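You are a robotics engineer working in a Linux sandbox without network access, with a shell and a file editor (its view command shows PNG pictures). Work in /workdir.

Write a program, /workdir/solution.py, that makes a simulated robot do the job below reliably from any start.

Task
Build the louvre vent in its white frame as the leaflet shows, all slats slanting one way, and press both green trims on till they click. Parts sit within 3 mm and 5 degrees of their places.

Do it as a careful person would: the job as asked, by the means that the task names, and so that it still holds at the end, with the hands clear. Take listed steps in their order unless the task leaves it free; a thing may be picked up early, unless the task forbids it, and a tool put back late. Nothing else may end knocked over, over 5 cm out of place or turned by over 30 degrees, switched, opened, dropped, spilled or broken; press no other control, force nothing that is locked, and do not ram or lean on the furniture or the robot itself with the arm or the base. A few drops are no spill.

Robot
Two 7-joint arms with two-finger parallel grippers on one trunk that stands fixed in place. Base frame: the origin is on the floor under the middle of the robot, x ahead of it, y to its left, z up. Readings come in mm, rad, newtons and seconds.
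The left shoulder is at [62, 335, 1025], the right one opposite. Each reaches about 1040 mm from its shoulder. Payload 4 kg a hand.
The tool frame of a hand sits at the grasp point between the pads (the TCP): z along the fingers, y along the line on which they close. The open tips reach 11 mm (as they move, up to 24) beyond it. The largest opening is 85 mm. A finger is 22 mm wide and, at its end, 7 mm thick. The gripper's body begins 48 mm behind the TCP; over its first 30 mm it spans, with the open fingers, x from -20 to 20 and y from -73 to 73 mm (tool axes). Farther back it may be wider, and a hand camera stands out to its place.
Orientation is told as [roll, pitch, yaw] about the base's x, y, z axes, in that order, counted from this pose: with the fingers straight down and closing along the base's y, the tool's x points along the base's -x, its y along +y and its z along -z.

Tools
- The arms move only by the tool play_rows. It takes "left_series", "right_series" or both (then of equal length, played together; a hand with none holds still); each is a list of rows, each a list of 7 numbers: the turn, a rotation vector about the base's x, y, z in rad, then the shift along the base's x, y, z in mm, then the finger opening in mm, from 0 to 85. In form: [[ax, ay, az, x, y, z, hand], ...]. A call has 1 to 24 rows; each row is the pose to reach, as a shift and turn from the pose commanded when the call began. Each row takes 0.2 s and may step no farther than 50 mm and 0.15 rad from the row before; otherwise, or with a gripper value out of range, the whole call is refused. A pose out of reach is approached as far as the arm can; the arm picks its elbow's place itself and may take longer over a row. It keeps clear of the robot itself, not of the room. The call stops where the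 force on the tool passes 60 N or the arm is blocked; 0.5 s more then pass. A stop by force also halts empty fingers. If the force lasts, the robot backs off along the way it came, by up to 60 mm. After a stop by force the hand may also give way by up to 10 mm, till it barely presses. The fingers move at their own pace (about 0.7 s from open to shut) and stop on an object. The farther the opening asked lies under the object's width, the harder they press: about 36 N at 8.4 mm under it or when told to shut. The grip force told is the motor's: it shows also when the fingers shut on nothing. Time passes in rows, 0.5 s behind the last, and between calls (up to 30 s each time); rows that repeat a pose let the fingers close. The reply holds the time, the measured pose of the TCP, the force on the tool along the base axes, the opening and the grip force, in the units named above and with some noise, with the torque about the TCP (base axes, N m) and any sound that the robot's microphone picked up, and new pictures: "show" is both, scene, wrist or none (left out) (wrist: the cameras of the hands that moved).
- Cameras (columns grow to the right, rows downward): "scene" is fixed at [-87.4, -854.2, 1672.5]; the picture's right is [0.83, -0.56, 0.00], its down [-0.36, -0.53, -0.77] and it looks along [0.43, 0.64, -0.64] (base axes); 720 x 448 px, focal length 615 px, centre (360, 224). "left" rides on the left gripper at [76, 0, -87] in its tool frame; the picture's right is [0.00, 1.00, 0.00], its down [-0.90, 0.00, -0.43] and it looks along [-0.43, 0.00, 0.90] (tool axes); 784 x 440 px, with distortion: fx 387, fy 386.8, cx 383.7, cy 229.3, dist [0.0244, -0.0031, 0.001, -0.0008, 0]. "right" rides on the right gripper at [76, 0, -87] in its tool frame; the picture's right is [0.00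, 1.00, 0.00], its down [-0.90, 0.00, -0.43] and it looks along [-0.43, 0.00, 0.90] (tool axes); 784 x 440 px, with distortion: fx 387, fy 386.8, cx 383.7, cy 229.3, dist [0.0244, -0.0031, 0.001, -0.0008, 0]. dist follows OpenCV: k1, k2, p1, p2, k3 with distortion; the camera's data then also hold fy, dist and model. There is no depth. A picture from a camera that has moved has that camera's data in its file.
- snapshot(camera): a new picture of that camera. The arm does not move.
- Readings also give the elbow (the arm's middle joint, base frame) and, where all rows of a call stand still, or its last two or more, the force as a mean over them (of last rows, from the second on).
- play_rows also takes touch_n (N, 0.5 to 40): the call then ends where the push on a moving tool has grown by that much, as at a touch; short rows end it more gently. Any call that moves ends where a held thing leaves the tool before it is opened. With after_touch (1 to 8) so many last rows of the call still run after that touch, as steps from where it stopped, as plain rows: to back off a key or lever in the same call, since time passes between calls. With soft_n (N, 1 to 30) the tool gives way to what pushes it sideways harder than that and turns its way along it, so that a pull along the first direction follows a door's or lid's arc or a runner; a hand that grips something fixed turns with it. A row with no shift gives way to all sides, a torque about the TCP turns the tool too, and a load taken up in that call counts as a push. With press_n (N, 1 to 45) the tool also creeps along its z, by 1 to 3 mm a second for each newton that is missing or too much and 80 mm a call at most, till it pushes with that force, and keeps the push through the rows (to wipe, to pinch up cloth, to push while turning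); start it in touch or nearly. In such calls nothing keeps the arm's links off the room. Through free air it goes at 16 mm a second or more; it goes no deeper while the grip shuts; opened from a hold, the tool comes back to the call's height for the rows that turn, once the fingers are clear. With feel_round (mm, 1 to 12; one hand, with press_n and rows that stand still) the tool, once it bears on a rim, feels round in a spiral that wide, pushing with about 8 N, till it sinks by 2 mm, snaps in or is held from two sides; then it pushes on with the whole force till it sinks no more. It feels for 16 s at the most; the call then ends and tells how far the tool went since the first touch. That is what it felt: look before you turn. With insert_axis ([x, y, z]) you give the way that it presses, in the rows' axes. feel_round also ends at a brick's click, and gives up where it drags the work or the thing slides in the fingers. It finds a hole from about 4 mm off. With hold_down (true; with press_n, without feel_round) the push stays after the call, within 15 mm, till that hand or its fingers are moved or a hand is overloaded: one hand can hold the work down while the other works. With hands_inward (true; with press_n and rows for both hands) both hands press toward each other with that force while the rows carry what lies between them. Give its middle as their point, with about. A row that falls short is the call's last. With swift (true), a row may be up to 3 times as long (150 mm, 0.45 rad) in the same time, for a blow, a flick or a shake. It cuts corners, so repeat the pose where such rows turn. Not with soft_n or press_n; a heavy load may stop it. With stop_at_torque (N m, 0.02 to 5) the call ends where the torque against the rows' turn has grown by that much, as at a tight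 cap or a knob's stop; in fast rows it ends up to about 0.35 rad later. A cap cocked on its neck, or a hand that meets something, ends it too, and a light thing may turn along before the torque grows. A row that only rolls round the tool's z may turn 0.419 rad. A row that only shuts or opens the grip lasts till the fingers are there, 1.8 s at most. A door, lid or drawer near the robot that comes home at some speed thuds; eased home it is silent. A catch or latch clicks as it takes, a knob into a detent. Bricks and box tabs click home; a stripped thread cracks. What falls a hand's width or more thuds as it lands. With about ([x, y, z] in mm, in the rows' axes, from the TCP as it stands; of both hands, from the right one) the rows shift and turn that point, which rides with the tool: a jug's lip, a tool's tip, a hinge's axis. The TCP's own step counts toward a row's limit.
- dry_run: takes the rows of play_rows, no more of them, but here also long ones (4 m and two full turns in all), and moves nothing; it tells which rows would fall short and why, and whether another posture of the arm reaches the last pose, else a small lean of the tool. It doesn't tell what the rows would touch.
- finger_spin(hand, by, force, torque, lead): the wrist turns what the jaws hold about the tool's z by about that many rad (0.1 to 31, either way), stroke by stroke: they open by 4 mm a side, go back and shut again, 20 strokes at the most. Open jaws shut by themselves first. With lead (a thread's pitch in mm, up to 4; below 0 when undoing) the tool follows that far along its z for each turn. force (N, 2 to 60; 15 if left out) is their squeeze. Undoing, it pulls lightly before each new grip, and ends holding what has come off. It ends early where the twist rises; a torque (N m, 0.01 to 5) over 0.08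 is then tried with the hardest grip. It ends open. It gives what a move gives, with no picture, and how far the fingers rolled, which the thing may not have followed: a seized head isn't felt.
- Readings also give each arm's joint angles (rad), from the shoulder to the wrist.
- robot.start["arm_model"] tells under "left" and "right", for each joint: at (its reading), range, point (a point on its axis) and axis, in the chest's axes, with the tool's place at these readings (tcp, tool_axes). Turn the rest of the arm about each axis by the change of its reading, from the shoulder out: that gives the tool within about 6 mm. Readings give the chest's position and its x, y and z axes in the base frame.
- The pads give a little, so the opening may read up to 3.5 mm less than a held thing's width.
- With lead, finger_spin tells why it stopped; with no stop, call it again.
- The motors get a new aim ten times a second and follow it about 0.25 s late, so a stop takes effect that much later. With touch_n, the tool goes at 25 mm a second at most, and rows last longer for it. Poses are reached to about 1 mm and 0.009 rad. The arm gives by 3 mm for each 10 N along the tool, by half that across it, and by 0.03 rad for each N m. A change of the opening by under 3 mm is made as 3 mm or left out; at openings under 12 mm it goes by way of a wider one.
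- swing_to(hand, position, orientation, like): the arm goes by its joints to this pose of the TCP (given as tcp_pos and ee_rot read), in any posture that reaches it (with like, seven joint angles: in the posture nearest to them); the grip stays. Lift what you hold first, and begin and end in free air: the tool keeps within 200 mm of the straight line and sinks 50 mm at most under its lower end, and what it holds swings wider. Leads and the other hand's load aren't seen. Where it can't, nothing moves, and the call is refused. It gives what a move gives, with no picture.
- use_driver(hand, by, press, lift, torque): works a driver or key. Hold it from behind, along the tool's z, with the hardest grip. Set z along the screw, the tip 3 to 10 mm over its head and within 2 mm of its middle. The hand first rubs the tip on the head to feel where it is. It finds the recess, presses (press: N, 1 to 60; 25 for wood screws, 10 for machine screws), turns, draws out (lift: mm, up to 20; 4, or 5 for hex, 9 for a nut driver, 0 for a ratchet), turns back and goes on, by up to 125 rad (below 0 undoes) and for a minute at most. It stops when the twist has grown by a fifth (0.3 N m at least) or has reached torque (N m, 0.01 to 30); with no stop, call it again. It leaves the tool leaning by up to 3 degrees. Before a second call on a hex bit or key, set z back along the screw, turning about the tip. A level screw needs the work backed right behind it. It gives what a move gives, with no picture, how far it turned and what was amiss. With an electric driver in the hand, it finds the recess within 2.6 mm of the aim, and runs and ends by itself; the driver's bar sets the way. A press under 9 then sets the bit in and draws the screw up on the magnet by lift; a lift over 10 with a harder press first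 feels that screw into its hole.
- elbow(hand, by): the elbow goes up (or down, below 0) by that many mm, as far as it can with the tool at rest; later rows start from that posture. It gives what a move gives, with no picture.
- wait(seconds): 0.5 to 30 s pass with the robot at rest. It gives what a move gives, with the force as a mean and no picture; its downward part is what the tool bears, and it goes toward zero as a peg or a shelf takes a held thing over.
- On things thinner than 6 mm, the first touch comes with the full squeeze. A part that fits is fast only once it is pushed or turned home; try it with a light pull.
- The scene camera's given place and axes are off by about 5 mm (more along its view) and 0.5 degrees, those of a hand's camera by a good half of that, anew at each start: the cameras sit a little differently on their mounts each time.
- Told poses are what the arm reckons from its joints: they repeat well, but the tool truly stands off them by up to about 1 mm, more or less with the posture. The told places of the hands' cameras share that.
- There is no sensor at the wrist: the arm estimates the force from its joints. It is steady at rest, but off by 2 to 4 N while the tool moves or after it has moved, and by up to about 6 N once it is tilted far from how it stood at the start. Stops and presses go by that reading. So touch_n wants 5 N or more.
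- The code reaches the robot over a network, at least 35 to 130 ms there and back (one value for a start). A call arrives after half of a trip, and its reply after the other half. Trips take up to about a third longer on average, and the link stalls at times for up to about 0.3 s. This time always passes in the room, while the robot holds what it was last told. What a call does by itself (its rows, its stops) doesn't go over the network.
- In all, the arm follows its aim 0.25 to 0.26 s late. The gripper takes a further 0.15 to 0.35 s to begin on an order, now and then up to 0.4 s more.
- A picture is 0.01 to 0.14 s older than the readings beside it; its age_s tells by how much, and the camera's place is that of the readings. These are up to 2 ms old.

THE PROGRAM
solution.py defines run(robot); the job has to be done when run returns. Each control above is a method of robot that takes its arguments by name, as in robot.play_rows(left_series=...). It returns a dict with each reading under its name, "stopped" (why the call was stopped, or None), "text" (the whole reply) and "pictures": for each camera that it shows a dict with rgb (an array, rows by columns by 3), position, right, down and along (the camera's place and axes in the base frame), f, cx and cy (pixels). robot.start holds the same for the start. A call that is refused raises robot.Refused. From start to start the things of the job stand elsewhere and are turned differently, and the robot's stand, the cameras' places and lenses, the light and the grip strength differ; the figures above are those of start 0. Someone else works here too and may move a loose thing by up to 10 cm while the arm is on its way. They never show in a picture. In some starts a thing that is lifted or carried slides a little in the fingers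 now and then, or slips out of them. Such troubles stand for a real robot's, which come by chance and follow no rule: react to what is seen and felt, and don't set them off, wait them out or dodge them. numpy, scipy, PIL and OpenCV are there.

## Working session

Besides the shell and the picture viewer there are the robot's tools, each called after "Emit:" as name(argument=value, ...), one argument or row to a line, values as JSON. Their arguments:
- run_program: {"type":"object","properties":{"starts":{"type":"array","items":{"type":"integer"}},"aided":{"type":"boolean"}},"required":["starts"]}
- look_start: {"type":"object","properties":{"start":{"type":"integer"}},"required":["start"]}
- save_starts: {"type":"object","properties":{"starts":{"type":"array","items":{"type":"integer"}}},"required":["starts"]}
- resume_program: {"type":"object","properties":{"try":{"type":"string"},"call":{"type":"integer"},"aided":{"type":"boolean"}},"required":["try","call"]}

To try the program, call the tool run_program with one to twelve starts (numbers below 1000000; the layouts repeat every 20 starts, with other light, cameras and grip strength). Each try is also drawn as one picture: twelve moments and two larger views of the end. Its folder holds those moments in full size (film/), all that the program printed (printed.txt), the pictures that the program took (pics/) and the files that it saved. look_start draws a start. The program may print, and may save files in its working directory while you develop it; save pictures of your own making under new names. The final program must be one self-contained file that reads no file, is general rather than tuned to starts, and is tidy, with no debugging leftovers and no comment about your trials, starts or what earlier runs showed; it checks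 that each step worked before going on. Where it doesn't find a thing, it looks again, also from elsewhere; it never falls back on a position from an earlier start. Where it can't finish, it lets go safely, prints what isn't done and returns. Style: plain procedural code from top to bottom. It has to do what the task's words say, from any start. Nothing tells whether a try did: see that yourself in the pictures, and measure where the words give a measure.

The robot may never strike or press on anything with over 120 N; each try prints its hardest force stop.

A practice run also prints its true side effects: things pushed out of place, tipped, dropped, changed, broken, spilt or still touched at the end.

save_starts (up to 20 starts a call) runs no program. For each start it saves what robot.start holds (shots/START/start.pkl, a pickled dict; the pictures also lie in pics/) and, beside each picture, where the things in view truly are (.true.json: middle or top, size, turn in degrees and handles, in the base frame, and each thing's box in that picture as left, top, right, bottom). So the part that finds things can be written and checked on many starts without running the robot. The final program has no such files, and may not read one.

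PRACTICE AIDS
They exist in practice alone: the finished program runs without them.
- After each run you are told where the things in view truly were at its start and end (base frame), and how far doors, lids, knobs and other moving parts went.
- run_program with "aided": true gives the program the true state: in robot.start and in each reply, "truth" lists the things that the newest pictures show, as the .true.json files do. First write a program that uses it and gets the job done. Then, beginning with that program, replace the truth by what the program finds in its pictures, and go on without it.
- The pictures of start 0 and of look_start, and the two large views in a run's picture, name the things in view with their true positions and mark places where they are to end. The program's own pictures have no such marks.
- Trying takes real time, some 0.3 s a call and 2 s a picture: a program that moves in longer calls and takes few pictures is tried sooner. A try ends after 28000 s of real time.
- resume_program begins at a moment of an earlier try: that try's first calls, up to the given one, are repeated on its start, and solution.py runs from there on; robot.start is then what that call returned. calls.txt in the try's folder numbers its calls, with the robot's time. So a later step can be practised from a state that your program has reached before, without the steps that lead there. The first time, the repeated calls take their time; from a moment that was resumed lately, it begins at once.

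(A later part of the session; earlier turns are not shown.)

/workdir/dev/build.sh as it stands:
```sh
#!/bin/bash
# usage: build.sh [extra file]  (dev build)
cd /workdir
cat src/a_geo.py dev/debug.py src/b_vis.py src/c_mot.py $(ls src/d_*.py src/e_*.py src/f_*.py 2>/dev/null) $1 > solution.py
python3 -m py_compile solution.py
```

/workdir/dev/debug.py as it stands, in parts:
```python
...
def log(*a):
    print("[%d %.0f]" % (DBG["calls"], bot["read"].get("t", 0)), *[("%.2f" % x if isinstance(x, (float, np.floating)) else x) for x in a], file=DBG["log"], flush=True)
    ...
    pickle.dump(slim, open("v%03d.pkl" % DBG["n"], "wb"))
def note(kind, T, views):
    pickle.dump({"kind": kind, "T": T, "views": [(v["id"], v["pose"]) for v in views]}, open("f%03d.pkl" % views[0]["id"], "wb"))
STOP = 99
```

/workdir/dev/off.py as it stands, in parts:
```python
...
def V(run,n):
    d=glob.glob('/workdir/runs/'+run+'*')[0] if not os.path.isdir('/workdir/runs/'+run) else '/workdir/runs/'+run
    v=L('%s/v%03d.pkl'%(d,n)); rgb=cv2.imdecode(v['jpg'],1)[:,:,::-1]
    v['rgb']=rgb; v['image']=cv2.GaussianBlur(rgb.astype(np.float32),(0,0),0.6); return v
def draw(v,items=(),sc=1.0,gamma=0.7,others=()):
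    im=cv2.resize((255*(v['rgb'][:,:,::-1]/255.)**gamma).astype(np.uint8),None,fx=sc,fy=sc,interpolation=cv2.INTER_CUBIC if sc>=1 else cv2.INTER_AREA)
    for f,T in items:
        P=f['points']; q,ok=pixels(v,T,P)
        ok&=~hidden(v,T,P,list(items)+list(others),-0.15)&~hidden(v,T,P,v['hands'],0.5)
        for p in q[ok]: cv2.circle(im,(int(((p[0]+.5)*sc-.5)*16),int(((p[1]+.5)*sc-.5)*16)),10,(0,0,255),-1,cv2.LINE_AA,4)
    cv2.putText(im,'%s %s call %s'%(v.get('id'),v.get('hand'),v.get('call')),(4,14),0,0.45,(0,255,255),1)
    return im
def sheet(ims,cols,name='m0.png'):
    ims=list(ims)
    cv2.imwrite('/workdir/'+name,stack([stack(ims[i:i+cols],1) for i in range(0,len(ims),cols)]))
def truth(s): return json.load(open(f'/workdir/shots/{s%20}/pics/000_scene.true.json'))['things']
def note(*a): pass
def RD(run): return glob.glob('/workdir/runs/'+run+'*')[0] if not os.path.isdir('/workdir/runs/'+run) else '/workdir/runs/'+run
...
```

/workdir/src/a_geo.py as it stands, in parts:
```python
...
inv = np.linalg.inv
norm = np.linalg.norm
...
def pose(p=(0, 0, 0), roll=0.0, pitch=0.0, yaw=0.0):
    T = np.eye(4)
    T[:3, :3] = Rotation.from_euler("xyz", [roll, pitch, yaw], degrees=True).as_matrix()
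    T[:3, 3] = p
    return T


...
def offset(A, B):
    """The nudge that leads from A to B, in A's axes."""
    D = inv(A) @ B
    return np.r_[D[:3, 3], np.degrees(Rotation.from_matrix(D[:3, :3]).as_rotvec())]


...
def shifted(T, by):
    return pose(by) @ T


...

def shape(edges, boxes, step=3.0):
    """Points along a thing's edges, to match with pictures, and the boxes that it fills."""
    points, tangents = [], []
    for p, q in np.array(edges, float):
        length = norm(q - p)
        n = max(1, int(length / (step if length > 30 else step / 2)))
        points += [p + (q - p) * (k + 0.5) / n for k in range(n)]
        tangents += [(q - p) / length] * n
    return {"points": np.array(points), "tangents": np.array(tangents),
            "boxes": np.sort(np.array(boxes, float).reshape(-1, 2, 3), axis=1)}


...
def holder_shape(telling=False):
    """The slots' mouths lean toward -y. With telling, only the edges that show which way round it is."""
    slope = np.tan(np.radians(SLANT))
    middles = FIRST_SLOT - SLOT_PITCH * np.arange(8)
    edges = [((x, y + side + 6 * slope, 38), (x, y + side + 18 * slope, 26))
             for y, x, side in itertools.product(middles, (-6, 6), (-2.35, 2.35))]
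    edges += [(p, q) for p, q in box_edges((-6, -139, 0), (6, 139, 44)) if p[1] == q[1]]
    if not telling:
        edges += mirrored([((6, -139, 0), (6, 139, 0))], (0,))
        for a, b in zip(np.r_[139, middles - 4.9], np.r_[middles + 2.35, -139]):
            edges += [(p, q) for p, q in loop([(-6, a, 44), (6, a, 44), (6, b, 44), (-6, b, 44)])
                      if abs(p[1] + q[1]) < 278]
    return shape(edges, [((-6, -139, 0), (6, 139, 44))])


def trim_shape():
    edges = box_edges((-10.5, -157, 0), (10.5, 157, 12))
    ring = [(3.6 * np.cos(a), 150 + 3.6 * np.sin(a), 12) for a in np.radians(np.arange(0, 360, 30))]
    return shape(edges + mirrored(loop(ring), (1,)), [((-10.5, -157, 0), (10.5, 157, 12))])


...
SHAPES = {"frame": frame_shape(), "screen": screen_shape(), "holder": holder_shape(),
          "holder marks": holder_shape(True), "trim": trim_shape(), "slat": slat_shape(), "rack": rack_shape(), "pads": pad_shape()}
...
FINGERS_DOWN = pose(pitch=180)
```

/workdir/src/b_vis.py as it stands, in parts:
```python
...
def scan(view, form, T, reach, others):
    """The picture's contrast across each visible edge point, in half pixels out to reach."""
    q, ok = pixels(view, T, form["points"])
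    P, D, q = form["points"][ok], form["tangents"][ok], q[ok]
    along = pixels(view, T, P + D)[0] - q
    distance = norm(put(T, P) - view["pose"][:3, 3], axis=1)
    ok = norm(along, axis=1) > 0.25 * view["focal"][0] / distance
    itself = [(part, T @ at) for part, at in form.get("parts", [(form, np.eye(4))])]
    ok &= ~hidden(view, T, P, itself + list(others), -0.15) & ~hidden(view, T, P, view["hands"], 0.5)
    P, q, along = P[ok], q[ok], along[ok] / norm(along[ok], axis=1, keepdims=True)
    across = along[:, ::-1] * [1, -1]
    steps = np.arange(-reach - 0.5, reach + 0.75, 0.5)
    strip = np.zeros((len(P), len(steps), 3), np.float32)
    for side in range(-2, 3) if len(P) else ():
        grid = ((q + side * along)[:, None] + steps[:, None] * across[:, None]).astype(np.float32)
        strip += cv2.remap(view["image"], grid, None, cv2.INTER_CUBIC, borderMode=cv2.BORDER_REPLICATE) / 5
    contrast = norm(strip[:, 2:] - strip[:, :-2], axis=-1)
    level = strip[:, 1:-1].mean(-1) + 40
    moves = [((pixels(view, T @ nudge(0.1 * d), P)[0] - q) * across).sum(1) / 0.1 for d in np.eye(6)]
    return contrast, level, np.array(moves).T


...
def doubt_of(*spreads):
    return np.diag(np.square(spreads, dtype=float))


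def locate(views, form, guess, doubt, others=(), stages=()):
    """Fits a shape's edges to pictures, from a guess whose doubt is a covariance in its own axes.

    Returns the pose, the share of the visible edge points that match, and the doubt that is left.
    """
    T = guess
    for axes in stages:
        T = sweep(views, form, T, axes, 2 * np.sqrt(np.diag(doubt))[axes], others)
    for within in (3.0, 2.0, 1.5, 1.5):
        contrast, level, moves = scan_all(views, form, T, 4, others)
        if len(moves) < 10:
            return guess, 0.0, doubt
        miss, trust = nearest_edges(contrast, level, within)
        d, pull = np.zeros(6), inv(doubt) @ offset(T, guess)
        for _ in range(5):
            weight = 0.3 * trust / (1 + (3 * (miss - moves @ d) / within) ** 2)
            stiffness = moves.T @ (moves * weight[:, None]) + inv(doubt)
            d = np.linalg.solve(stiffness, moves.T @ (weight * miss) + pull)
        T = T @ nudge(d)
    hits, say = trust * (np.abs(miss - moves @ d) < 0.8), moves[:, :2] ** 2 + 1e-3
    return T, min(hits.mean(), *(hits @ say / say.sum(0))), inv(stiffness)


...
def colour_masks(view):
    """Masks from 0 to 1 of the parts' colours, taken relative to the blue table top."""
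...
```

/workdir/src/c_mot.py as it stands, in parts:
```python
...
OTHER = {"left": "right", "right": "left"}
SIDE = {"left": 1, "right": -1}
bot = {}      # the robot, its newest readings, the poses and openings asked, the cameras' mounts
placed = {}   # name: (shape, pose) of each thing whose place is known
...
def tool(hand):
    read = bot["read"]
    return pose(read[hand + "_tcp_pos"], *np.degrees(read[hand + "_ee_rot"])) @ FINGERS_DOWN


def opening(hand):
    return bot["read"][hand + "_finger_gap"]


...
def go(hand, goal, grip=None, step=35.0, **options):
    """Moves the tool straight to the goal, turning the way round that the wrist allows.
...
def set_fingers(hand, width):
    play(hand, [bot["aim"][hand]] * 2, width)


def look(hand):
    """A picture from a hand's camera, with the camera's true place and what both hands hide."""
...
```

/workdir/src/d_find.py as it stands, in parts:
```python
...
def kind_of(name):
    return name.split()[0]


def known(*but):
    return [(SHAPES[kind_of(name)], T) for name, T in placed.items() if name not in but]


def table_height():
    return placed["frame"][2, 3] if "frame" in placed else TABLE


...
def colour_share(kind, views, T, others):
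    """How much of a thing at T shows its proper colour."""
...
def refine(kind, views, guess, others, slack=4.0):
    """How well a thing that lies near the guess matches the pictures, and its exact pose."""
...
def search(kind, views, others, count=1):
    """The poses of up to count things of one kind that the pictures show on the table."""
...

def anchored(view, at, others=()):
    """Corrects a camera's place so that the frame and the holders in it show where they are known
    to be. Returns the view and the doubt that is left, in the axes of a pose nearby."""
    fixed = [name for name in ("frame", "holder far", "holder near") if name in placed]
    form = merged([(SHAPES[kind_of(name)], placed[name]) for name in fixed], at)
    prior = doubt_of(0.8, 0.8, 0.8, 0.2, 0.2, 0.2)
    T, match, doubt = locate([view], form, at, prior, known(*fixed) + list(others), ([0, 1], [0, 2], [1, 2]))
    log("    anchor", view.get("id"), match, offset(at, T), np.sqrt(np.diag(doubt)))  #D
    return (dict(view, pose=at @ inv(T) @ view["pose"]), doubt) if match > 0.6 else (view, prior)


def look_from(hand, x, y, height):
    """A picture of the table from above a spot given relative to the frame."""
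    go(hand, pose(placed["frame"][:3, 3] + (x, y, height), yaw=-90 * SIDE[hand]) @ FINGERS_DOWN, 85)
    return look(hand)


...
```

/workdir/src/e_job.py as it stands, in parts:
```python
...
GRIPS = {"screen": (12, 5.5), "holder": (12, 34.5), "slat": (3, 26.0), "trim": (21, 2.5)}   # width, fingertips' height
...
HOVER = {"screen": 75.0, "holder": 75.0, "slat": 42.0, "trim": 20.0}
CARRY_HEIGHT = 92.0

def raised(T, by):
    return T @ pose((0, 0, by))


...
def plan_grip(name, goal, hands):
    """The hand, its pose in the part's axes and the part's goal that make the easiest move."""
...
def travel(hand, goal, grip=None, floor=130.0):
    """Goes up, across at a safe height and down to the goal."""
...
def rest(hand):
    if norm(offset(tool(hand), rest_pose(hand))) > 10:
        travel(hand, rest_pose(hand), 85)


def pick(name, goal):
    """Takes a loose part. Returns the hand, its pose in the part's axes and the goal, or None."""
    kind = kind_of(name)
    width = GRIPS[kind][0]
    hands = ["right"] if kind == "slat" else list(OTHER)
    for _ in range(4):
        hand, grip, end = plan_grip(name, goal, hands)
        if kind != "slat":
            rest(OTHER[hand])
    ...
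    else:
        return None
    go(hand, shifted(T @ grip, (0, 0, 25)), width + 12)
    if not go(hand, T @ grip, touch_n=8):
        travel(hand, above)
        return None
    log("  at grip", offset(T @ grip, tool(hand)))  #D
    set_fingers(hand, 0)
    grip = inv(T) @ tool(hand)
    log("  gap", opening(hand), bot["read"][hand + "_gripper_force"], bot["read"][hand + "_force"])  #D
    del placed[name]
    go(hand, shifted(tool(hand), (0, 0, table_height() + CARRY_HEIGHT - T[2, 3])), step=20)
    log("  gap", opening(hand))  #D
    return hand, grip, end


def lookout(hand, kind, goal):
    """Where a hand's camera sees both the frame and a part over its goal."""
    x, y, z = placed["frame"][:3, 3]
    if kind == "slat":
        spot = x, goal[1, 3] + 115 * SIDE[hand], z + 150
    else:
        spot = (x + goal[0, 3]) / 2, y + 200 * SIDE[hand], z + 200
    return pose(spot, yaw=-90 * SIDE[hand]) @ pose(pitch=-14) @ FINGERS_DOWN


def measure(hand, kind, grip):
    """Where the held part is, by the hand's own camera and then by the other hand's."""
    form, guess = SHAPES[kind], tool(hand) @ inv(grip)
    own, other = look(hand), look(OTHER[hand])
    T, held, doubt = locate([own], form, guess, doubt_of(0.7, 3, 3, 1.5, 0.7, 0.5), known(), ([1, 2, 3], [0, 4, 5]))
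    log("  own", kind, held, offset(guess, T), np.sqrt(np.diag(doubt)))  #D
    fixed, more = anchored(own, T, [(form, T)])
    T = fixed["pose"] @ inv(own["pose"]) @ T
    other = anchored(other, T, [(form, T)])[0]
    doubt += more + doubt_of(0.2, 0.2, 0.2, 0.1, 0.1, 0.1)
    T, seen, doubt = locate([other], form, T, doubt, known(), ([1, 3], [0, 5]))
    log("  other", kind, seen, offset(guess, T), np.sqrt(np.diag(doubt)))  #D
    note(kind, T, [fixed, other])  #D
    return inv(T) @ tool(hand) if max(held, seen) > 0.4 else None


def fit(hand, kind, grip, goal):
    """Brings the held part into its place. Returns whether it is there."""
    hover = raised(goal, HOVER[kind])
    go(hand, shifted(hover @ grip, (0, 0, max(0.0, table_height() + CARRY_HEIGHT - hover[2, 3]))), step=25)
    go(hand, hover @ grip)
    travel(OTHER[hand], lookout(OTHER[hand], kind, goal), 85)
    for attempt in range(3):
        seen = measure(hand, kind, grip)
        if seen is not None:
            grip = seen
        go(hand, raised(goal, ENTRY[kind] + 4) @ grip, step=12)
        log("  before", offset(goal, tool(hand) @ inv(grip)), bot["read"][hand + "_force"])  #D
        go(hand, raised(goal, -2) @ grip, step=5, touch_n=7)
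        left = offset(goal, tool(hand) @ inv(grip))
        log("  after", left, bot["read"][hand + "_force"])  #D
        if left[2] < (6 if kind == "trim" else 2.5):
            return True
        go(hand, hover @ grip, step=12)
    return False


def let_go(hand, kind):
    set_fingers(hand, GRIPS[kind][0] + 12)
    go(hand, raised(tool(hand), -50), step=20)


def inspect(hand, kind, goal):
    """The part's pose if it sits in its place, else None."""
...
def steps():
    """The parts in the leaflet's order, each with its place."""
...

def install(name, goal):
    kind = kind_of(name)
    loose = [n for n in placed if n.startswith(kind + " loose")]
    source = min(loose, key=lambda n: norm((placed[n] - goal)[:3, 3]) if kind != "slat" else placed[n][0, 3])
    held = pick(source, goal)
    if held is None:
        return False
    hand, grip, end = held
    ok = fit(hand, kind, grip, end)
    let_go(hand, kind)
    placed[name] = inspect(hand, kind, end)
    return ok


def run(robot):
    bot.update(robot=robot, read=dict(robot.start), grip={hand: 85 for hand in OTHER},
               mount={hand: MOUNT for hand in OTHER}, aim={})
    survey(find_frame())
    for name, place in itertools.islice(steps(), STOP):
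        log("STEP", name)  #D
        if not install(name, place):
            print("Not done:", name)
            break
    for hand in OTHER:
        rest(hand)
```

View /workdir/m0.png

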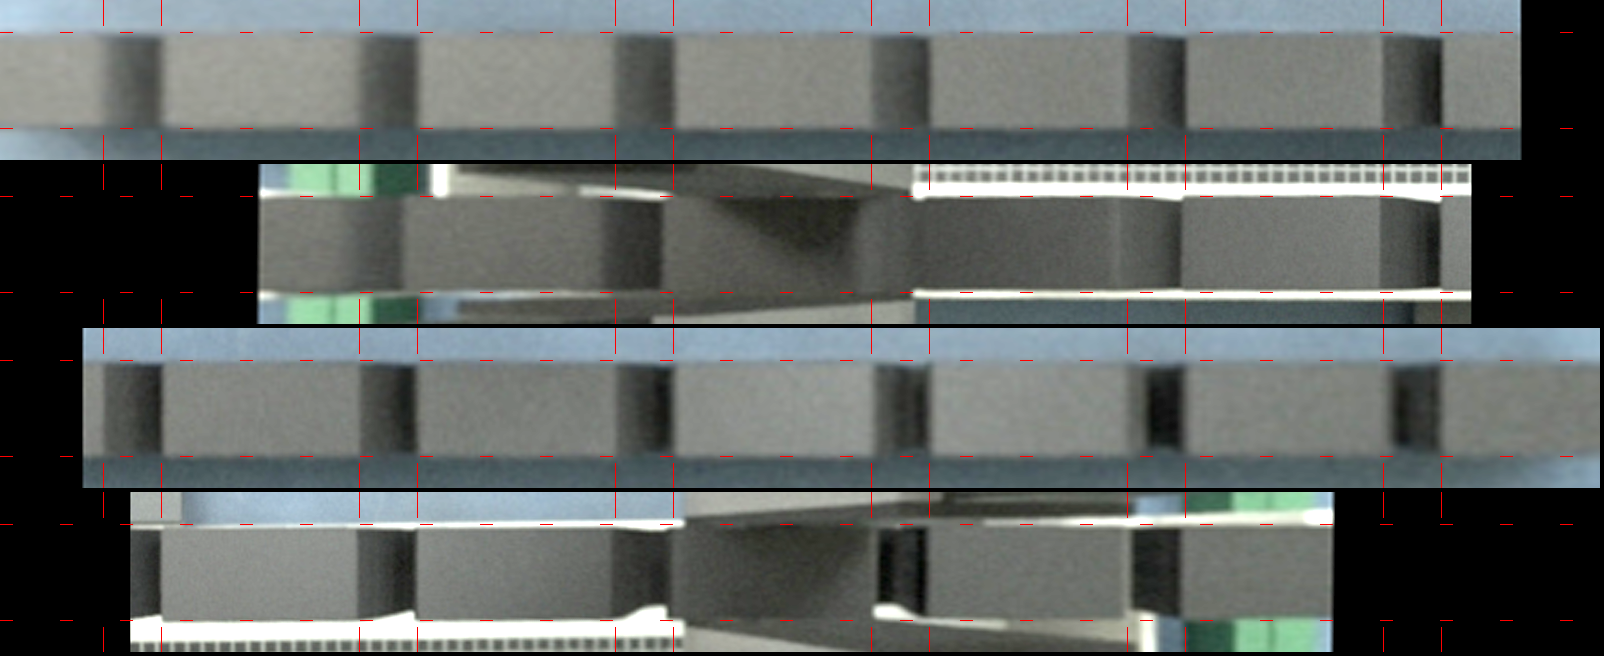

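```bash
cd /workdir && python3 - <<'E'
s=open('src/a_geo.py').read()
s=s.replace('def shape(edges, boxes, step=3.0):','def shape(edges, boxes, step=3.0, colour=None):')
s=s.replace('''    return {"points": np.array(points), "tangents": np.array(tangents),
''','''    return {"points": np.array(points), "tangents": np.array(tangents), "colour": colour,
''')
s=s.replace("return shape(edges, [((-6, -139, 0), (6, 139, 44))])",'return shape(edges, [((-6, -139, 0), (6, 139, 44))], colour="dark")')
s=s.replace("[((-10.5, -157, 0), (10.5, 157, 12))])",'[((-10.5, -157, 0), (10.5, 157, 12))], colour="green")')
open('src/a_geo.py','w').write(s)
s=open('src/b_vis.py').read()
s=s.replace('''    level = strip[:, 1:-1].mean(-1) + 40
''','''    if form.get("colour") and len(P):
        grid = (q[:, None] + steps[1:-1, None] * across[:, None]).astype(np.float32)
        mask = cv2.remap(colour_masks(view)[form["colour"]].astype(np.float32), grid, None, cv2.INTER_LINEAR)
        contrast *= 0.03 + 0.97 * cv2.dilate(mask, np.ones((1, 9), np.uint8))
    level = strip[:, 1:-1].mean(-1) + 40
''')
open('src/b_vis.py','w').write(s)
s=open('src/e_job.py').read()
old=s[s.index("def measure("):s.index("def fit(")]
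new='''def held_pose(kind, guess, own, other):
    """Where a held part is, from the hand's own picture and the other hand's, and how well it matches."""
    form = SHAPES[kind]
    fixed, more = anchored(own, guess, [(form, guess)])
    other = anchored(other, guess, [(form, guess)])[0]
    guess = fixed["pose"] @ inv(own["pose"]) @ guess
    fits = []
    for slide, turn in ((0.7, 0.3), (2.5, 1.5), (6, 5)):
        T, _, doubt = locate([fixed, other], form, guess, doubt_of(0.15, slide, slide, turn, 0.3, 0.1), known(),
                             ([1, 2, 3], [1, 2, 3]))
        held = locate([fixed], form, T, doubt + doubt_of(0.1, 0.2, 0.2, 0.1, 0.1, 0.05), known())[1]
        U, seen, left = locate([other], form, T, doubt + more + doubt_of(0.2, 0.2, 0.2, 0.1, 0.1, 0.1), known(), [[0, 5]])
        log("  held", kind, slide, held, seen, offset(guess, T), offset(T, U), np.sqrt(np.diag(left)))  #D
        fits.append(((held + seen) / 2 - 0.01 * slide, U))
        if min(held, seen) > 0.75:
            break
    match, T = max(fits, key=lambda fit: fit[0])
    note(kind, T, [fixed, other], guess=own["pose"] @ inv(fixed["pose"]) @ guess)  #D
    return T, match


def measure(hand, kind, grip):
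    """The hand's pose in the held part's axes, or None if the part isn't seen there."""
    T, match = held_pose(kind, tool(hand) @ inv(grip), look(hand), look(OTHER[hand]))
    return inv(T) @ tool(hand) if match > 0.4 else None


def centred(grip, kind):
    """A grip as it is once the pads have squared the part up between them."""
    side = np.sign(grip[0, 1])
    square = pose()
    square[:3, :3] = Rotation.align_vectors([[side, 0, 0]], [grip[:3, 1]])[0].as_matrix()
    grip = shifted(square @ shifted(grip, -grip[:3, 3]), grip[:3, 3] * [0, 1, 1])
    return grip


'''
s=s.replace(old,new)
s=s.replace("grip = inv(T) @ tool(hand)\n    log(\"  gap\"","grip = centred(inv(T) @ tool(hand), kind)\n    log(\"  gap\"")
s=s.replace('''        seen = measure(hand, kind, grip)
        if seen is not None:
            grip = seen
''','''        seen = measure(hand, kind, first)
        if seen is not None:
            grip = seen
''').replace('''    hover = raised(goal, HOVER[kind])
''','''    hover, first = raised(goal, HOVER[kind]), grip
''')
open('src/e_job.py','w').write(s)
s=open('dev/debug.py').read()
s=s.replace('def note(kind, T, views):','def note(kind, T, views, **k):').replace('{"kind": kind, "T": T,','{**k, "kind": kind, "T": T,')
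open('dev/debug.py','w').write(s)
s=open('dev/off.py').read()
s=s.replace('def note(*a): pass','def note(*a,**k): pass')
open('dev/off.py','w').write(s)
E
cat > t.py <<'E'
from dev.off import *
F=pose((558.34,20.2,740.25),yaw=0.08)
for run,n,kind,h,yaw in (('009',6,'screen',29.3+.3,270),('009',11,'holder',58.3+.72,270),('009',13,'holder',58.3+.72,270),('009',15,'holder',59,270),('007',6,'screen',29.3,270),('007',13,'holder',58.3,270),('007',15,'holder',58.3,270),('007',20,'holder',58.3,90),('007',22,'holder',58.3,90)):
    a,b=V(run,n),V(run,n+1)
    placed.clear(); placed['frame']=F
    if kind=='holder': placed['screen']=F@pose((0,0,3))
    if n>=20: placed['holder far']=F@pose((55.4,-0.3,3))
    print(run,n)
    held_pose(kind,a['tool']@inv(pose((0,0,h),yaw=yaw)@FINGERS_DOWN),a,b)
E
python3 t.py
```

```text
009 6
    anchor 6 1.00 [-0.23  0.    0.47  0.04  0.01  0.02] [0.23 0.8  0.16 0.15 0.19 0.08]
    anchor 7 0.93 [-0.33 -0.58 -0.11  0.02 -0.05 -0.01] [0.15 0.2  0.28 0.12 0.14 0.04]
  held screen 0.70 0.99 0.79 [ 0.04 -0.16 -1.25  0.03  0.12  0.  ] [-0.01  0.04 -0.02  0.03 -0.01  0.  ] [0.1  0.5  0.26 0.19 0.19 0.07]
009 11
    anchor 11 0.95 [0.01 0.12 0.17 0.04 0.03 0.07] [0.19 0.66 0.38 0.13 0.17 0.08]
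    anchor 12 0.86 [-0.3  -0.41 -0.51 -0.08 -0.06  0.  ] [0.15 0.24 0.33 0.07 0.13 0.05]
  held holder 0.70 0.66 0.87 [ 0.13 -0.31  1.47 -0.06 -0.01  0.18] [ 0.19  0.15  0.12  0.08 -0.09  0.02] [0.15 0.44 0.27 0.14 0.18 0.08]
  held holder 2.50 0.67 0.87 [ 0.14 -0.28  1.59 -0.01 -0.01  0.18] [ 0.18  0.12  0.07  0.07 -0.09  0.02] [0.15 0.45 0.27 0.15 0.18 0.08]
  held holder 6 0.67 0.87 [ 0.14 -0.28  1.6  -0.01 -0.01  0.18] [ 0.18  0.12  0.06  0.07 -0.09  0.02] [0.15 0.45 0.27 0.15 0.18 0.08]
009 13
    anchor 13 0.99 [ 0.13 -0.1   0.26  0.04  0.    0.01] [0.19 0.71 0.39 0.14 0.17 0.09]
    anchor 14 0.88 [-0.37 -0.37 -0.48 -0.09 -0.06 -0.  ] [0.15 0.24 0.32 0.07 0.13 0.05]
  held holder 0.70 0.36 0.13 [-0.03 -0.42  0.58  0.01 -0.19  0.09] [ 0.38  0.09 -0.01 -0.15  0.11  0.11] [0.18 0.6  0.32 0.24 0.21 0.09]
  held holder 2.50 0.83 0.93 [ 0.12 -3.75  1.88 -5.43 -0.08  0.12] [ 0.14  0.23 -0.    0.02 -0.07  0.02] [0.14 0.55 0.25 0.12 0.17 0.07]
009 15
    anchor 15 1.00 [ 0.04 -0.07  0.19  0.03  0.    0.02] [0.18 0.65 0.37 0.13 0.17 0.08]
    anchor 16 0.88 [-0.38 -0.57 -0.47 -0.09 -0.05 -0.02] [0.15 0.24 0.34 0.07 0.14 0.05]
  held holder 0.70 0.38 0.13 [-0.08  1.75 -0.42 -0.41 -0.23  0.06] [-0.09 -0.   -0.01 -0.05 -0.05 -0.02] [0.2  0.56 0.36 0.26 0.23 0.12]
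  held holder 2.50 0.39 0.12 [-0.08 -1.8   1.7  -4.98 -0.23  0.06] [0.34 0.02 0.03 0.09 0.15 0.17] [0.19 0.68 0.34 0.38 0.22 0.11]
  held holder 6 0.82 0.92 [  0.14  -9.2    3.06 -13.94  -0.05   0.14] [ 0.11  0.15 -0.05  0.02 -0.04  0.03] [0.13 0.52 0.21 0.1  0.17 0.06]
007 6
    anchor 6 1.00 [-0.22  0.    0.52  0.04  0.01  0.02] [0.23 0.8  0.16 0.15 0.19 0.08]
    anchor 7 0.93 [-0.27 -0.66  0.08  0.05 -0.05  0.  ] [0.15 0.21 0.28 0.12 0.14 0.04]
  held screen 0.70 0.98 0.79 [ 0.04  0.72  0.61 -0.33  0.2   0.04] [ 0.03  0.09  0.02 -0.01 -0.01  0.  ] [0.1  0.5  0.26 0.19 0.19 0.07]
007 13
    anchor 13 0.88 [0.02 0.02 0.28 0.04 0.03 0.02] [0.21 0.7  0.41 0.14 0.17 0.09]
    anchor 14 0.91 [-0.53 -0.09 -0.28 -0.05 -0.02  0.03] [0.15 0.24 0.33 0.07 0.14 0.04]
  held holder 0.70 0.69 0.86 [ 0.05  0.05  0.79 -0.24  0.2   0.05] [ 0.05  0.23 -0.02  0.03  0.09 -0.  ] [0.15 0.49 0.3  0.15 0.17 0.08]
  held holder 2.50 0.69 0.85 [ 0.05 -0.02  0.78 -0.31  0.19  0.04] [ 0.05  0.21 -0.01  0.06  0.09 -0.01] [0.15 0.5  0.3  0.15 0.17 0.08]
  held holder 6 0.68 0.85 [ 0.05 -0.02  0.78 -0.31  0.19  0.04] [ 0.05  0.21 -0.01  0.06  0.09 -0.01] [0.15 0.5  0.3  0.15 0.17 0.08]
007 15
    anchor 15 0.96 [-0.15  0.    0.33  0.04  0.03  0.04] [0.15 0.8  0.38 0.14 0.18 0.11]
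    anchor 16 0.91 [-0.51 -0.16 -0.22 -0.06 -0.05  0.03] [0.13 0.27 0.35 0.08 0.14 0.05]
  held holder 0.70 0.55 0.79 [ 0.04  0.14  0.78 -0.16  0.07  0.09] [ 0.1   0.17 -0.03 -0.02  0.11  0.01] [0.14 0.53 0.33 0.13 0.2  0.07]
  held holder 2.50 0.54 0.79 [ 0.04  0.12  0.83 -0.19  0.06  0.08] [ 0.09  0.13 -0.04 -0.01  0.11  0.01] [0.14 0.53 0.33 0.13 0.2  0.07]
  held holder 6 0.52 0.79 [ 0.04  0.12  0.83 -0.19  0.06  0.08] [ 0.09  0.12 -0.04 -0.01  0.11  0.01] [0.14 0.53 0.33 0.13 0.2  0.07]
007 20
    anchor 20 0.69 [ 0.06 -0.44 -0.26 -0.19 -0.12  0.2 ] [0.22 0.26 0.37 0.14 0.15 0.09]
    anchor 21 0.86 [-0.25 -0.61 -0.36 -0.08 -0.1   0.15] [0.13 0.24 0.31 0.07 0.12 0.04]
  held holder 0.70 0.91 0.88 [ 0.02 -0.07 -0.36  0.08  0.27  0.13] [ 0.01  0.03  0.03 -0.    0.14  0.01] [0.15 0.29 0.27 0.12 0.17 0.08]
007 22
    anchor 22 0.67 [-0.1  -0.38  0.08 -0.19 -0.17  0.16] [0.11 0.2  0.29 0.11 0.16 0.08]
    anchor 23 0.82 [-0.16 -0.57 -0.34 -0.08 -0.09  0.16] [0.1  0.26 0.32 0.07 0.13 0.04]
  held holder 0.70 0.79 0.81 [-0.02 -0.15 -0.33 -0.01  0.26  0.06] [-0.04 -0.02 -0.03 -0.01  0.16 -0.02] [0.15 0.29 0.25 0.12 0.19 0.07]
```

```bash
cd /workdir && python3 - <<'E'
s=open('src/d_find.py').read()
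s=s.replace('''def anchored(view, at, others=()):
    """Corrects a camera's place so that the frame and the holders in it show where they are known
    to be. Returns the view and the doubt that is left, in the axes of a pose nearby."""
    fixed = [name for name in ("frame", "holder far", "holder near") if name in placed]
''','''def anchored(view, at, others=(), fixed=("frame",)):
    """Corrects a camera's place so that the fixed things show where they are known to be.

    Returns the view and the doubt that is left, in the axes of a pose nearby.
    """
''')
open('src/d_find.py','w').write(s)
s=open('src/e_job.py').read()
s=s.replace('''    fixed, more = anchored(own, guess, [(form, guess)])
    other = anchored(other, guess, [(form, guess)])[0]
''','''    fixed, more = anchored(own, guess, [(form, guess)], TAKERS[kind])
    other = anchored(other, guess, [(form, guess)], TAKERS[kind])[0]
''')
s=s.replace('''CARRY_HEIGHT = 92.0''','''TAKERS = {"screen": ["frame"], "holder": ["frame"], "slat": ["holder far", "holder near"], "trim": ["frame"]}
CARRY_HEIGHT = 92.0''')
s=s.replace("        if min(held, seen) > 0.75:","        if held > 0.55 and seen > 0.75:")
open('src/e_job.py','w').write(s)
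E
dev/build.sh
```

```text
(no output)
```

Emit:
run_program(
  starts=[0],
)

```text
start 0: the program ran to its end; ended at 152 s after 73 calls; force stops 0; side effects: none; picture: runs/010_start0/film.png
truly, at the start (base frame, mm): insect screen middle [484.0, 321.0, 749.0], turned 13.0 degrees; slat holder middle [345.0, 2.0, 762.0], turned -86.0 degrees; slat holder middle [421.0, 49.0, 762.0], turned -94.0 degrees; louvre slat middle [399.0, -282.0, 769.0], turned 0.0 degrees; louvre slat middle [433.0, -282.0, 769.0], turned 0.0 degrees; louvre slat middle [467.0, -282.0, 769.0], turned 0.0 degrees; louvre slat middle [501.0, -282.0, 769.0], turned 0.0 degrees; louvre slat middle [535.0, -282.0, 769.0], turned 0.0 degrees; louvre slat middle [569.0, -282.0, 769.0], turned 0.0 degrees; louvre slat middle [603.0, -282.0, 769.0], turned 0.0 degrees; louvre slat middle [637.0, -282.0, 769.0], turned 0.0 degrees; cover trim middle [518.0, 222.0, 746.0], turned 0.0 degrees; cover trim middle [493.0, -177.0, 746.0], turned 0.0 degrees; louvre frame middle [558.0, 20.0, 775.0], turned -90.0 degrees; louvre leaflet middle [843.0, 24.0, 873.0], turned -80.0 degrees
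truly, at the end (base frame, mm): insect screen middle [420.0, 357.0, 749.0], turned 12.0 degrees; slat holder middle [503.0, 19.0, 765.0], turned -90.0 degrees; slat holder middle [613.0, 20.0, 765.0], turned -90.0 degrees; louvre slat middle [399.0, -282.0, 769.0], turned 0.0 degrees; louvre slat middle [433.0, -282.0, 769.0], turned 0.0 degrees; louvre slat middle [467.0, -282.0, 769.0], turned 0.0 degrees; louvre slat middle [501.0, -282.0, 769.0], turned 0.0 degrees; louvre slat middle [535.0, -282.0, 769.0], turned 0.0 degrees; louvre slat middle [569.0, -282.0, 769.0], turned 0.0 degrees; louvre slat middle [603.0, -282.0, 769.0], turned 0.0 degrees; louvre slat middle [637.0, -282.0, 769.0], turned 0.0 degrees; cover trim middle [518.0, 222.0, 746.0], turned 0.0 degrees; cover trim middle [493.0, -177.0, 746.0], turned 0.0 degrees
Not done: slat 1
```

```bash
cd /workdir; sed -n '/STEP screen/,$p' runs/010_start0/log.txt | grep -v "anchor\|gap\|refine" | cut -c1-150 | head -130
```

```text
[10 31] STEP screen
[10 31]   plan screen loose 0 2.18 left yaw 192.60 -89.93 [ 0.   0.  29.3] clear 54.61
[13 47]   near look screen loose 0 0.73 [ 0.29  0.26 -0.24  0.11  0.08  0.02]
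[15 51]   at grip [ 0.3  -0.27  0.08 -0.15  0.03  0.04]
[22 62]   held screen 0.70 0.22 0.01 [-0.19  0.    1.69  0.21  0.17  0.03] [-0.11  0.03  0.36 -0.14 -0.04 -0.08] [0.19 1.   0.44 0.28 0.34 0.12]
[22 62]   held screen 2.50 0.24 0.02 [-0.18 -0.2   6.79  1.82  0.1  -0.1 ] [-0.26 -0.19 -0.11 -0.17 -0.03 -0.09] [0.18 1.49 0.44 0.36 0.34 0.11]
[22 62]   held screen 6 0.15 0.02 [-0.06  0.26  8.05  2.32 -0.   -0.1 ] [-0.26 -0.41 -0.14 -0.01 -0.06 -0.13] [0.18 2.02 0.37 0.36 0.32 0.11]
[23 65]   before [-0.43  0.82 36.73  0.09  0.    0.15] [0.2, 0.2, 1.6]
[24 68]   after [ 0.13  0.22 -1.67  0.09 -0.11  0.15] [0.1, -0.6, 2.2]
[28 72]   inspect screen 0.03 [-2.29 -0.22  0.89  0.19  0.06  0.26] [0.42 0.81 1.13 0.41 0.5  0.28]
[28 72] STEP holder far
[28 72]   plan holder loose 1 2.17 left yaw 266.21 -89.93 [ 0.   0.  58.3] clear 41.00
[32 78]   near look holder loose 1 0.98 [-0.07 -0.05  0.4   0.02 -0.05  0.03]
[34 81]   at grip [ 0.18  0.64  0.32 -0.01  0.04 -0.14]
[41 92]   held holder 0.70 0.53 0.86 [ 0.04  0.12  0.53 -0.05  0.23  0.11] [ 0.06  0.16 -0.04  0.03  0.15  0.01] [0.15 0.47 0.28 0.14 0.18 0.08]
[41 92]   held holder 2.50 0.50 0.85 [ 0.04  0.14  0.58 -0.04  0.23  0.11] [ 0.05  0.15 -0.06  0.03  0.15  0.01] [0.15 0.47 0.28 0.15 0.18 0.08]
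[41 92]   held holder 6 0.52 0.85 [ 0.04  0.15  0.59 -0.02  0.24  0.11] [ 0.05  0.15 -0.07  0.02  0.15  0.01] [0.15 0.47 0.28 0.15 0.18 0.08]
[42 95]   before [ 0.29 -0.27 36.69 -0.02 -0.19 -0.21] [0.1, 0.1, 0.8]
[43 98]   after [ 0.47 -0.49  0.09 -0.13 -0.36 -0.04] [1.0, -1.7, 4.2]
[47 103]   inspect holder 0.62 [ 0.25 -0.3   0.1   0.03 -0.34 -0.01] [0.19 0.12 0.15 0.12 0.26 0.06]
[47 103] STEP holder near
[47 103]   plan holder loose 0 3.08 left yaw 93.77 90.07 [-0.  -0.  58.3] clear 102.05
[52 115]   near look holder loose 0 0.94 [-0.09 -0.    0.74  0.01 -0.    0.07]
[54 118]   at grip [ 0.19  0.13  0.19 -0.13  0.08 -0.13]
[61 128]   held holder 0.70 0.86 0.89 [-0.05  0.11  0.04  0.12  0.22 -0.04] [-0.08  0.14 -0.03  0.03  0.12 -0.01] [0.16 0.59 0.37 0.14 0.18 0.08]
[62 130]   before [-0.23  0.02 36.92  0.07  0.16 -0.36] [-0.4, -1.2, 1.0]
[63 133]   after [-0.01 -0.48  0.12  0.07  0.04 -0.36] [-0.7, 0.7, 4.6]
[67 138]   inspect holder 0.58 [-0.02 -0.87  0.1  -0.05  0.04 -0.32] [0.25 0.16 0.21 0.13 0.34 0.06]
[67 138] STEP slat 1
[67 138]   plan slat loose 0 2.02 right yaw 90.07 180.36 [-0.   -0.   49.65] clear 8.00
```

```bash
cd /workdir && grep "^\[1[3-7] \|^\[\(69\|7.\) " runs/010_start0/log.txt; cat runs/010_start0/calls.txt | sed -n 11,18p | cut -c1-200; cat > t.py <<'E'
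from dev.off import *
import os
n=max(int(f[-7:-4]) for f in glob.glob(RD('010')+'/v*.pkl'))
v=V('010',n); placed.update(v['placed'])
T=placed['slat loose 0']
m=colour_masks(v)
sheet([draw(v,[(SHAPES['slat'],T)],1.0,others=known('slat loose 0')),cv2.cvtColor((m['grey']*255).astype(np.uint8),cv2.COLOR_GRAY2BGR)],2)
E
python3 t.py
```

```text
[13 47]     refine screen 0.73 0.97 0 [-73.34 301.06   0.53   0.02  -0.13 -77.45] [0.06 0.74 0.34]
[13 47]   near look screen loose 0 0.73 [ 0.29  0.26 -0.24  0.11  0.08  0.02]
[15 51]   at grip [ 0.3  -0.27  0.08 -0.15  0.03  0.04]
[16 52]   gap 0.00 26.70 [-1.2, -0.9, 2.2]
[17 54]   gap 0.00
[69 141]     refine slat 0.46 0.96 0 [-159.33 -301.98    7.78   -0.14   -0.2    -0.14] [0.14 0.68 0.95]
11 45.9 s play_rows
12 46.7 s play_rows
13 47.4 s play_rows
14 49.1 s play_rows
15 50.7 s play_rows
16 52.2 s play_rows
17 54.2 s play_rows
18 57.8 s play_rows
```

View /workdir/m0.png

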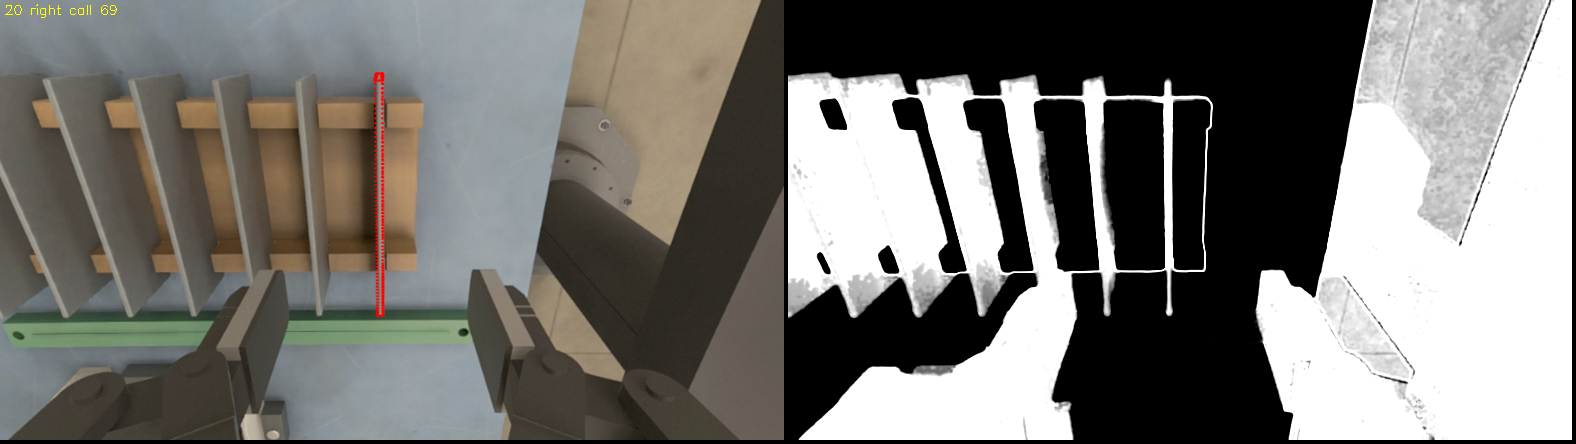

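```bash
cd /workdir && python3 - <<'E'
s=open('src/e_job.py').read()
old=s[s.index("def pick("):s.index("def lookout(")]
new='''def holding(hand, kind):
    return abs(opening(hand) - GRIPS[kind][0]) < (2 if kind == "slat" else 4)


def still_there(hand, name):
    """Whether a loose part lies between the open fingers as expected."""
    kind, T = kind_of(name), placed[name]
    view = look(hand)
    U, match, _ = locate([view], SHAPES[kind], T, doubt_of(1, 1, 1, 0.5, 0.5, 0.5), known(name), [[0, 5], [1, 2]], (0,))
    colour = colour_share(kind, [view], U, known(name))
    log("  still there", match, colour, offset(T, U))  #D
    return match > 0.4 and colour > 0.5


def pick(name, goal):
    """Takes a loose part. Returns the hand, its pose in the part's axes and the goal, or None."""
    kind = kind_of(name)
    width = GRIPS[kind][0]
    for _ in range(3):
        hand, grip, end = plan_grip(name, goal, ["right"] if kind == "slat" else list(OTHER))
        if kind != "slat":
            rest(OTHER[hand])
        travel(hand, shifted(placed[name] @ grip, (-35 if kind == "slat" else 0, 0, 75)), 60)
        match, T = refine(kind, [look(hand)], placed[name], known(name))
        moved = offset(placed[name], T)
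        log("  near look", name, match, moved)  #D
        if match < 0.45:
            return None
        placed[name] = T
        if norm(moved) < 10:
            break
    above = shifted(T @ grip, (0, 0, 75))
    go(hand, shifted(T @ grip, (0, 0, 32)), width + 12)
    if still_there(hand, name) and go(hand, T @ grip, touch_n=8) and still_there(hand, name):
        log("  at grip", offset(T @ grip, tool(hand)))  #D
        set_fingers(hand, 0)
        log("  gap", opening(hand), bot["read"][hand + "_gripper_force"], bot["read"][hand + "_force"])  #D
        if holding(hand, kind):
            del placed[name]
            return hand, centred(inv(T) @ tool(hand)), end
        set_fingers(hand, width + 12)
    go(hand, above)
    return None


'''
s=s.replace(old,new)
s=s.replace("def centred(grip, kind):","def centred(grip):")
s=s.replace('''    hover, first = raised(goal, HOVER[kind]), grip
''','''    hover, first = raised(goal, HOVER[kind]), grip
    go(hand, shifted(tool(hand), (0, 0, table_height() + CARRY_HEIGHT - (tool(hand) @ inv(grip))[2, 3])), step=20)
''')
old=s[s.index("def install("):s.index("def run(")]
new='''def loose(kind):
    return [name for name in placed if name.startswith(kind + " loose")]


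def find_again(kind):
    """Looks over the table, spot by spot, till it has found the loose parts of one kind."""
    count = {"screen": 1, "holder": 2, "trim": 2}[kind] - sum(kind_of(n) == kind for n in placed) + len(loose(kind))
    last = [placed.pop(name)[:3, 3] - placed["frame"][:3, 3] for name in loose(kind)]
    spots = [(x, y) for x, y, _ in last] + [(-130, 40), (-60, 280), (-60, -260), (-200, 200), (-200, -200)]
    views, found = [], []
    for x, y in spots:
        hand = "left" if y > 0 else "right"
        rest(OTHER[hand])
        views.append(anchored(look_from(hand, min(x, 0), y + 30 * SIDE[hand], 280), placed["frame"])[0])
        found = search(kind, views, known(), count)
        if len(found) == count:
            break
    placed.update({f"{kind} loose {k}": T for k, T in enumerate(found)})


def install(name, goal):
    kind = kind_of(name)
    for attempt in range(4):
        if attempt or not loose(kind):
            if kind != "slat":
                find_again(kind)
        if not loose(kind):
            continue
        source = min(loose(kind), key=lambda n: norm((placed[n] - goal)[:3, 3]) if kind != "slat" else placed[n][0, 3])
        held = pick(source, goal)
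        if held is None:
            continue
        hand, grip, end = held
        ok = fit(hand, kind, grip, end)
        let_go(hand, kind)
        placed[name] = inspect(hand, kind, end)
        return ok
    return False


'''
s=s.replace(old,new)
open('src/e_job.py','w').write(s)
s=open('src/b_vis.py').read()
s=s.replace("others=(), stages=()):","others=(), stages=(), telling=(0, 1)):")
s=s.replace("moves[:, :2] ** 2 + 1e-3","moves[:, telling] ** 2 + 1e-3")
s=s.replace('''    Returns the pose, the share of the visible edge points that match, and the doubt that is left.
''','''    Returns the pose, the doubt that is left, and between them the share of the visible edge points
    that match: of all, and of those that tell about each of the telling axes, whichever is least.
''')
open('src/b_vis.py','w').write(s)
s=open('src/d_find.py').read()
s=s.replace('''    go(hand, pose(placed["frame"][:3, 3] + (x, y, height)''','''    travel(hand, pose(placed["frame"][:3, 3] + (x, y, height)''')
open('src/d_find.py','w').write(s)
E
dev/build.sh
cat > dev/lg <<'E'
#!/bin/bash
# lg RUN [from-pattern] [exclude]
f=$(ls -d /workdir/runs/$1* | head -1)/log.txt
sed -n "/${2:-STEP}/,\$p" $f | grep -v "${3:-anchor\|refine}" | cut -c1-150
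E
chmod +x dev/lg
```

```text
(no output)
```

Emit:
run_program(
  starts=[0],
)

```text
start 0: the program ran to its end; ended at 206 s after 107 calls; force stops 2, the hardest at 73 N; side effects: none; picture: runs/011_start0/film.png
truly, at the start (base frame, mm): insect screen middle [484.0, 321.0, 749.0], turned 13.0 degrees; slat holder middle [345.0, 2.0, 762.0], turned -86.0 degrees; slat holder middle [421.0, 49.0, 762.0], turned -94.0 degrees; louvre slat middle [399.0, -282.0, 769.0], turned 0.0 degrees; louvre slat middle [433.0, -282.0, 769.0], turned 0.0 degrees; louvre slat middle [467.0, -282.0, 769.0], turned 0.0 degrees; louvre slat middle [501.0, -282.0, 769.0], turned 0.0 degrees; louvre slat middle [535.0, -282.0, 769.0], turned 0.0 degrees; louvre slat middle [569.0, -282.0, 769.0], turned 0.0 degrees; louvre slat middle [603.0, -282.0, 769.0], turned 0.0 degrees; louvre slat middle [637.0, -282.0, 769.0], turned 0.0 degrees; cover trim middle [518.0, 222.0, 746.0], turned 0.0 degrees; cover trim middle [493.0, -177.0, 746.0], turned 0.0 degrees; louvre frame middle [558.0, 20.0, 775.0], turned -90.0 degrees; louvre leaflet middle [843.0, 24.0, 873.0], turned -80.0 degrees
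truly, at the end (base frame, mm): insect screen middle [559.0, 19.0, 752.0], turned 90.0 degrees; slat holder middle [504.0, 20.0, 765.0], turned -90.0 degrees; slat holder middle [614.0, 21.0, 765.0], turned -90.0 degrees; louvre slat middle [560.0, 97.0, 762.0], turned 1.0 degrees; louvre slat middle [433.0, -282.0, 769.0], turned 0.0 degrees; louvre slat middle [467.0, -282.0, 769.0], turned 0.0 degrees; louvre slat middle [501.0, -282.0, 769.0], turned 0.0 degrees; louvre slat middle [535.0, -282.0, 769.0], turned 0.0 degrees; louvre slat middle [569.0, -282.0, 769.0], turned 0.0 degrees; louvre slat middle [603.0, -282.0, 769.0], turned 0.0 degrees; louvre slat middle [637.0, -282.0, 769.0], turned 0.0 degrees; cover trim middle [518.0, 222.0, 746.0], turned 0.0 degrees; cover trim middle [493.0, -177.0, 746.0], turned 0.0 degrees
Not done: slat 1
```

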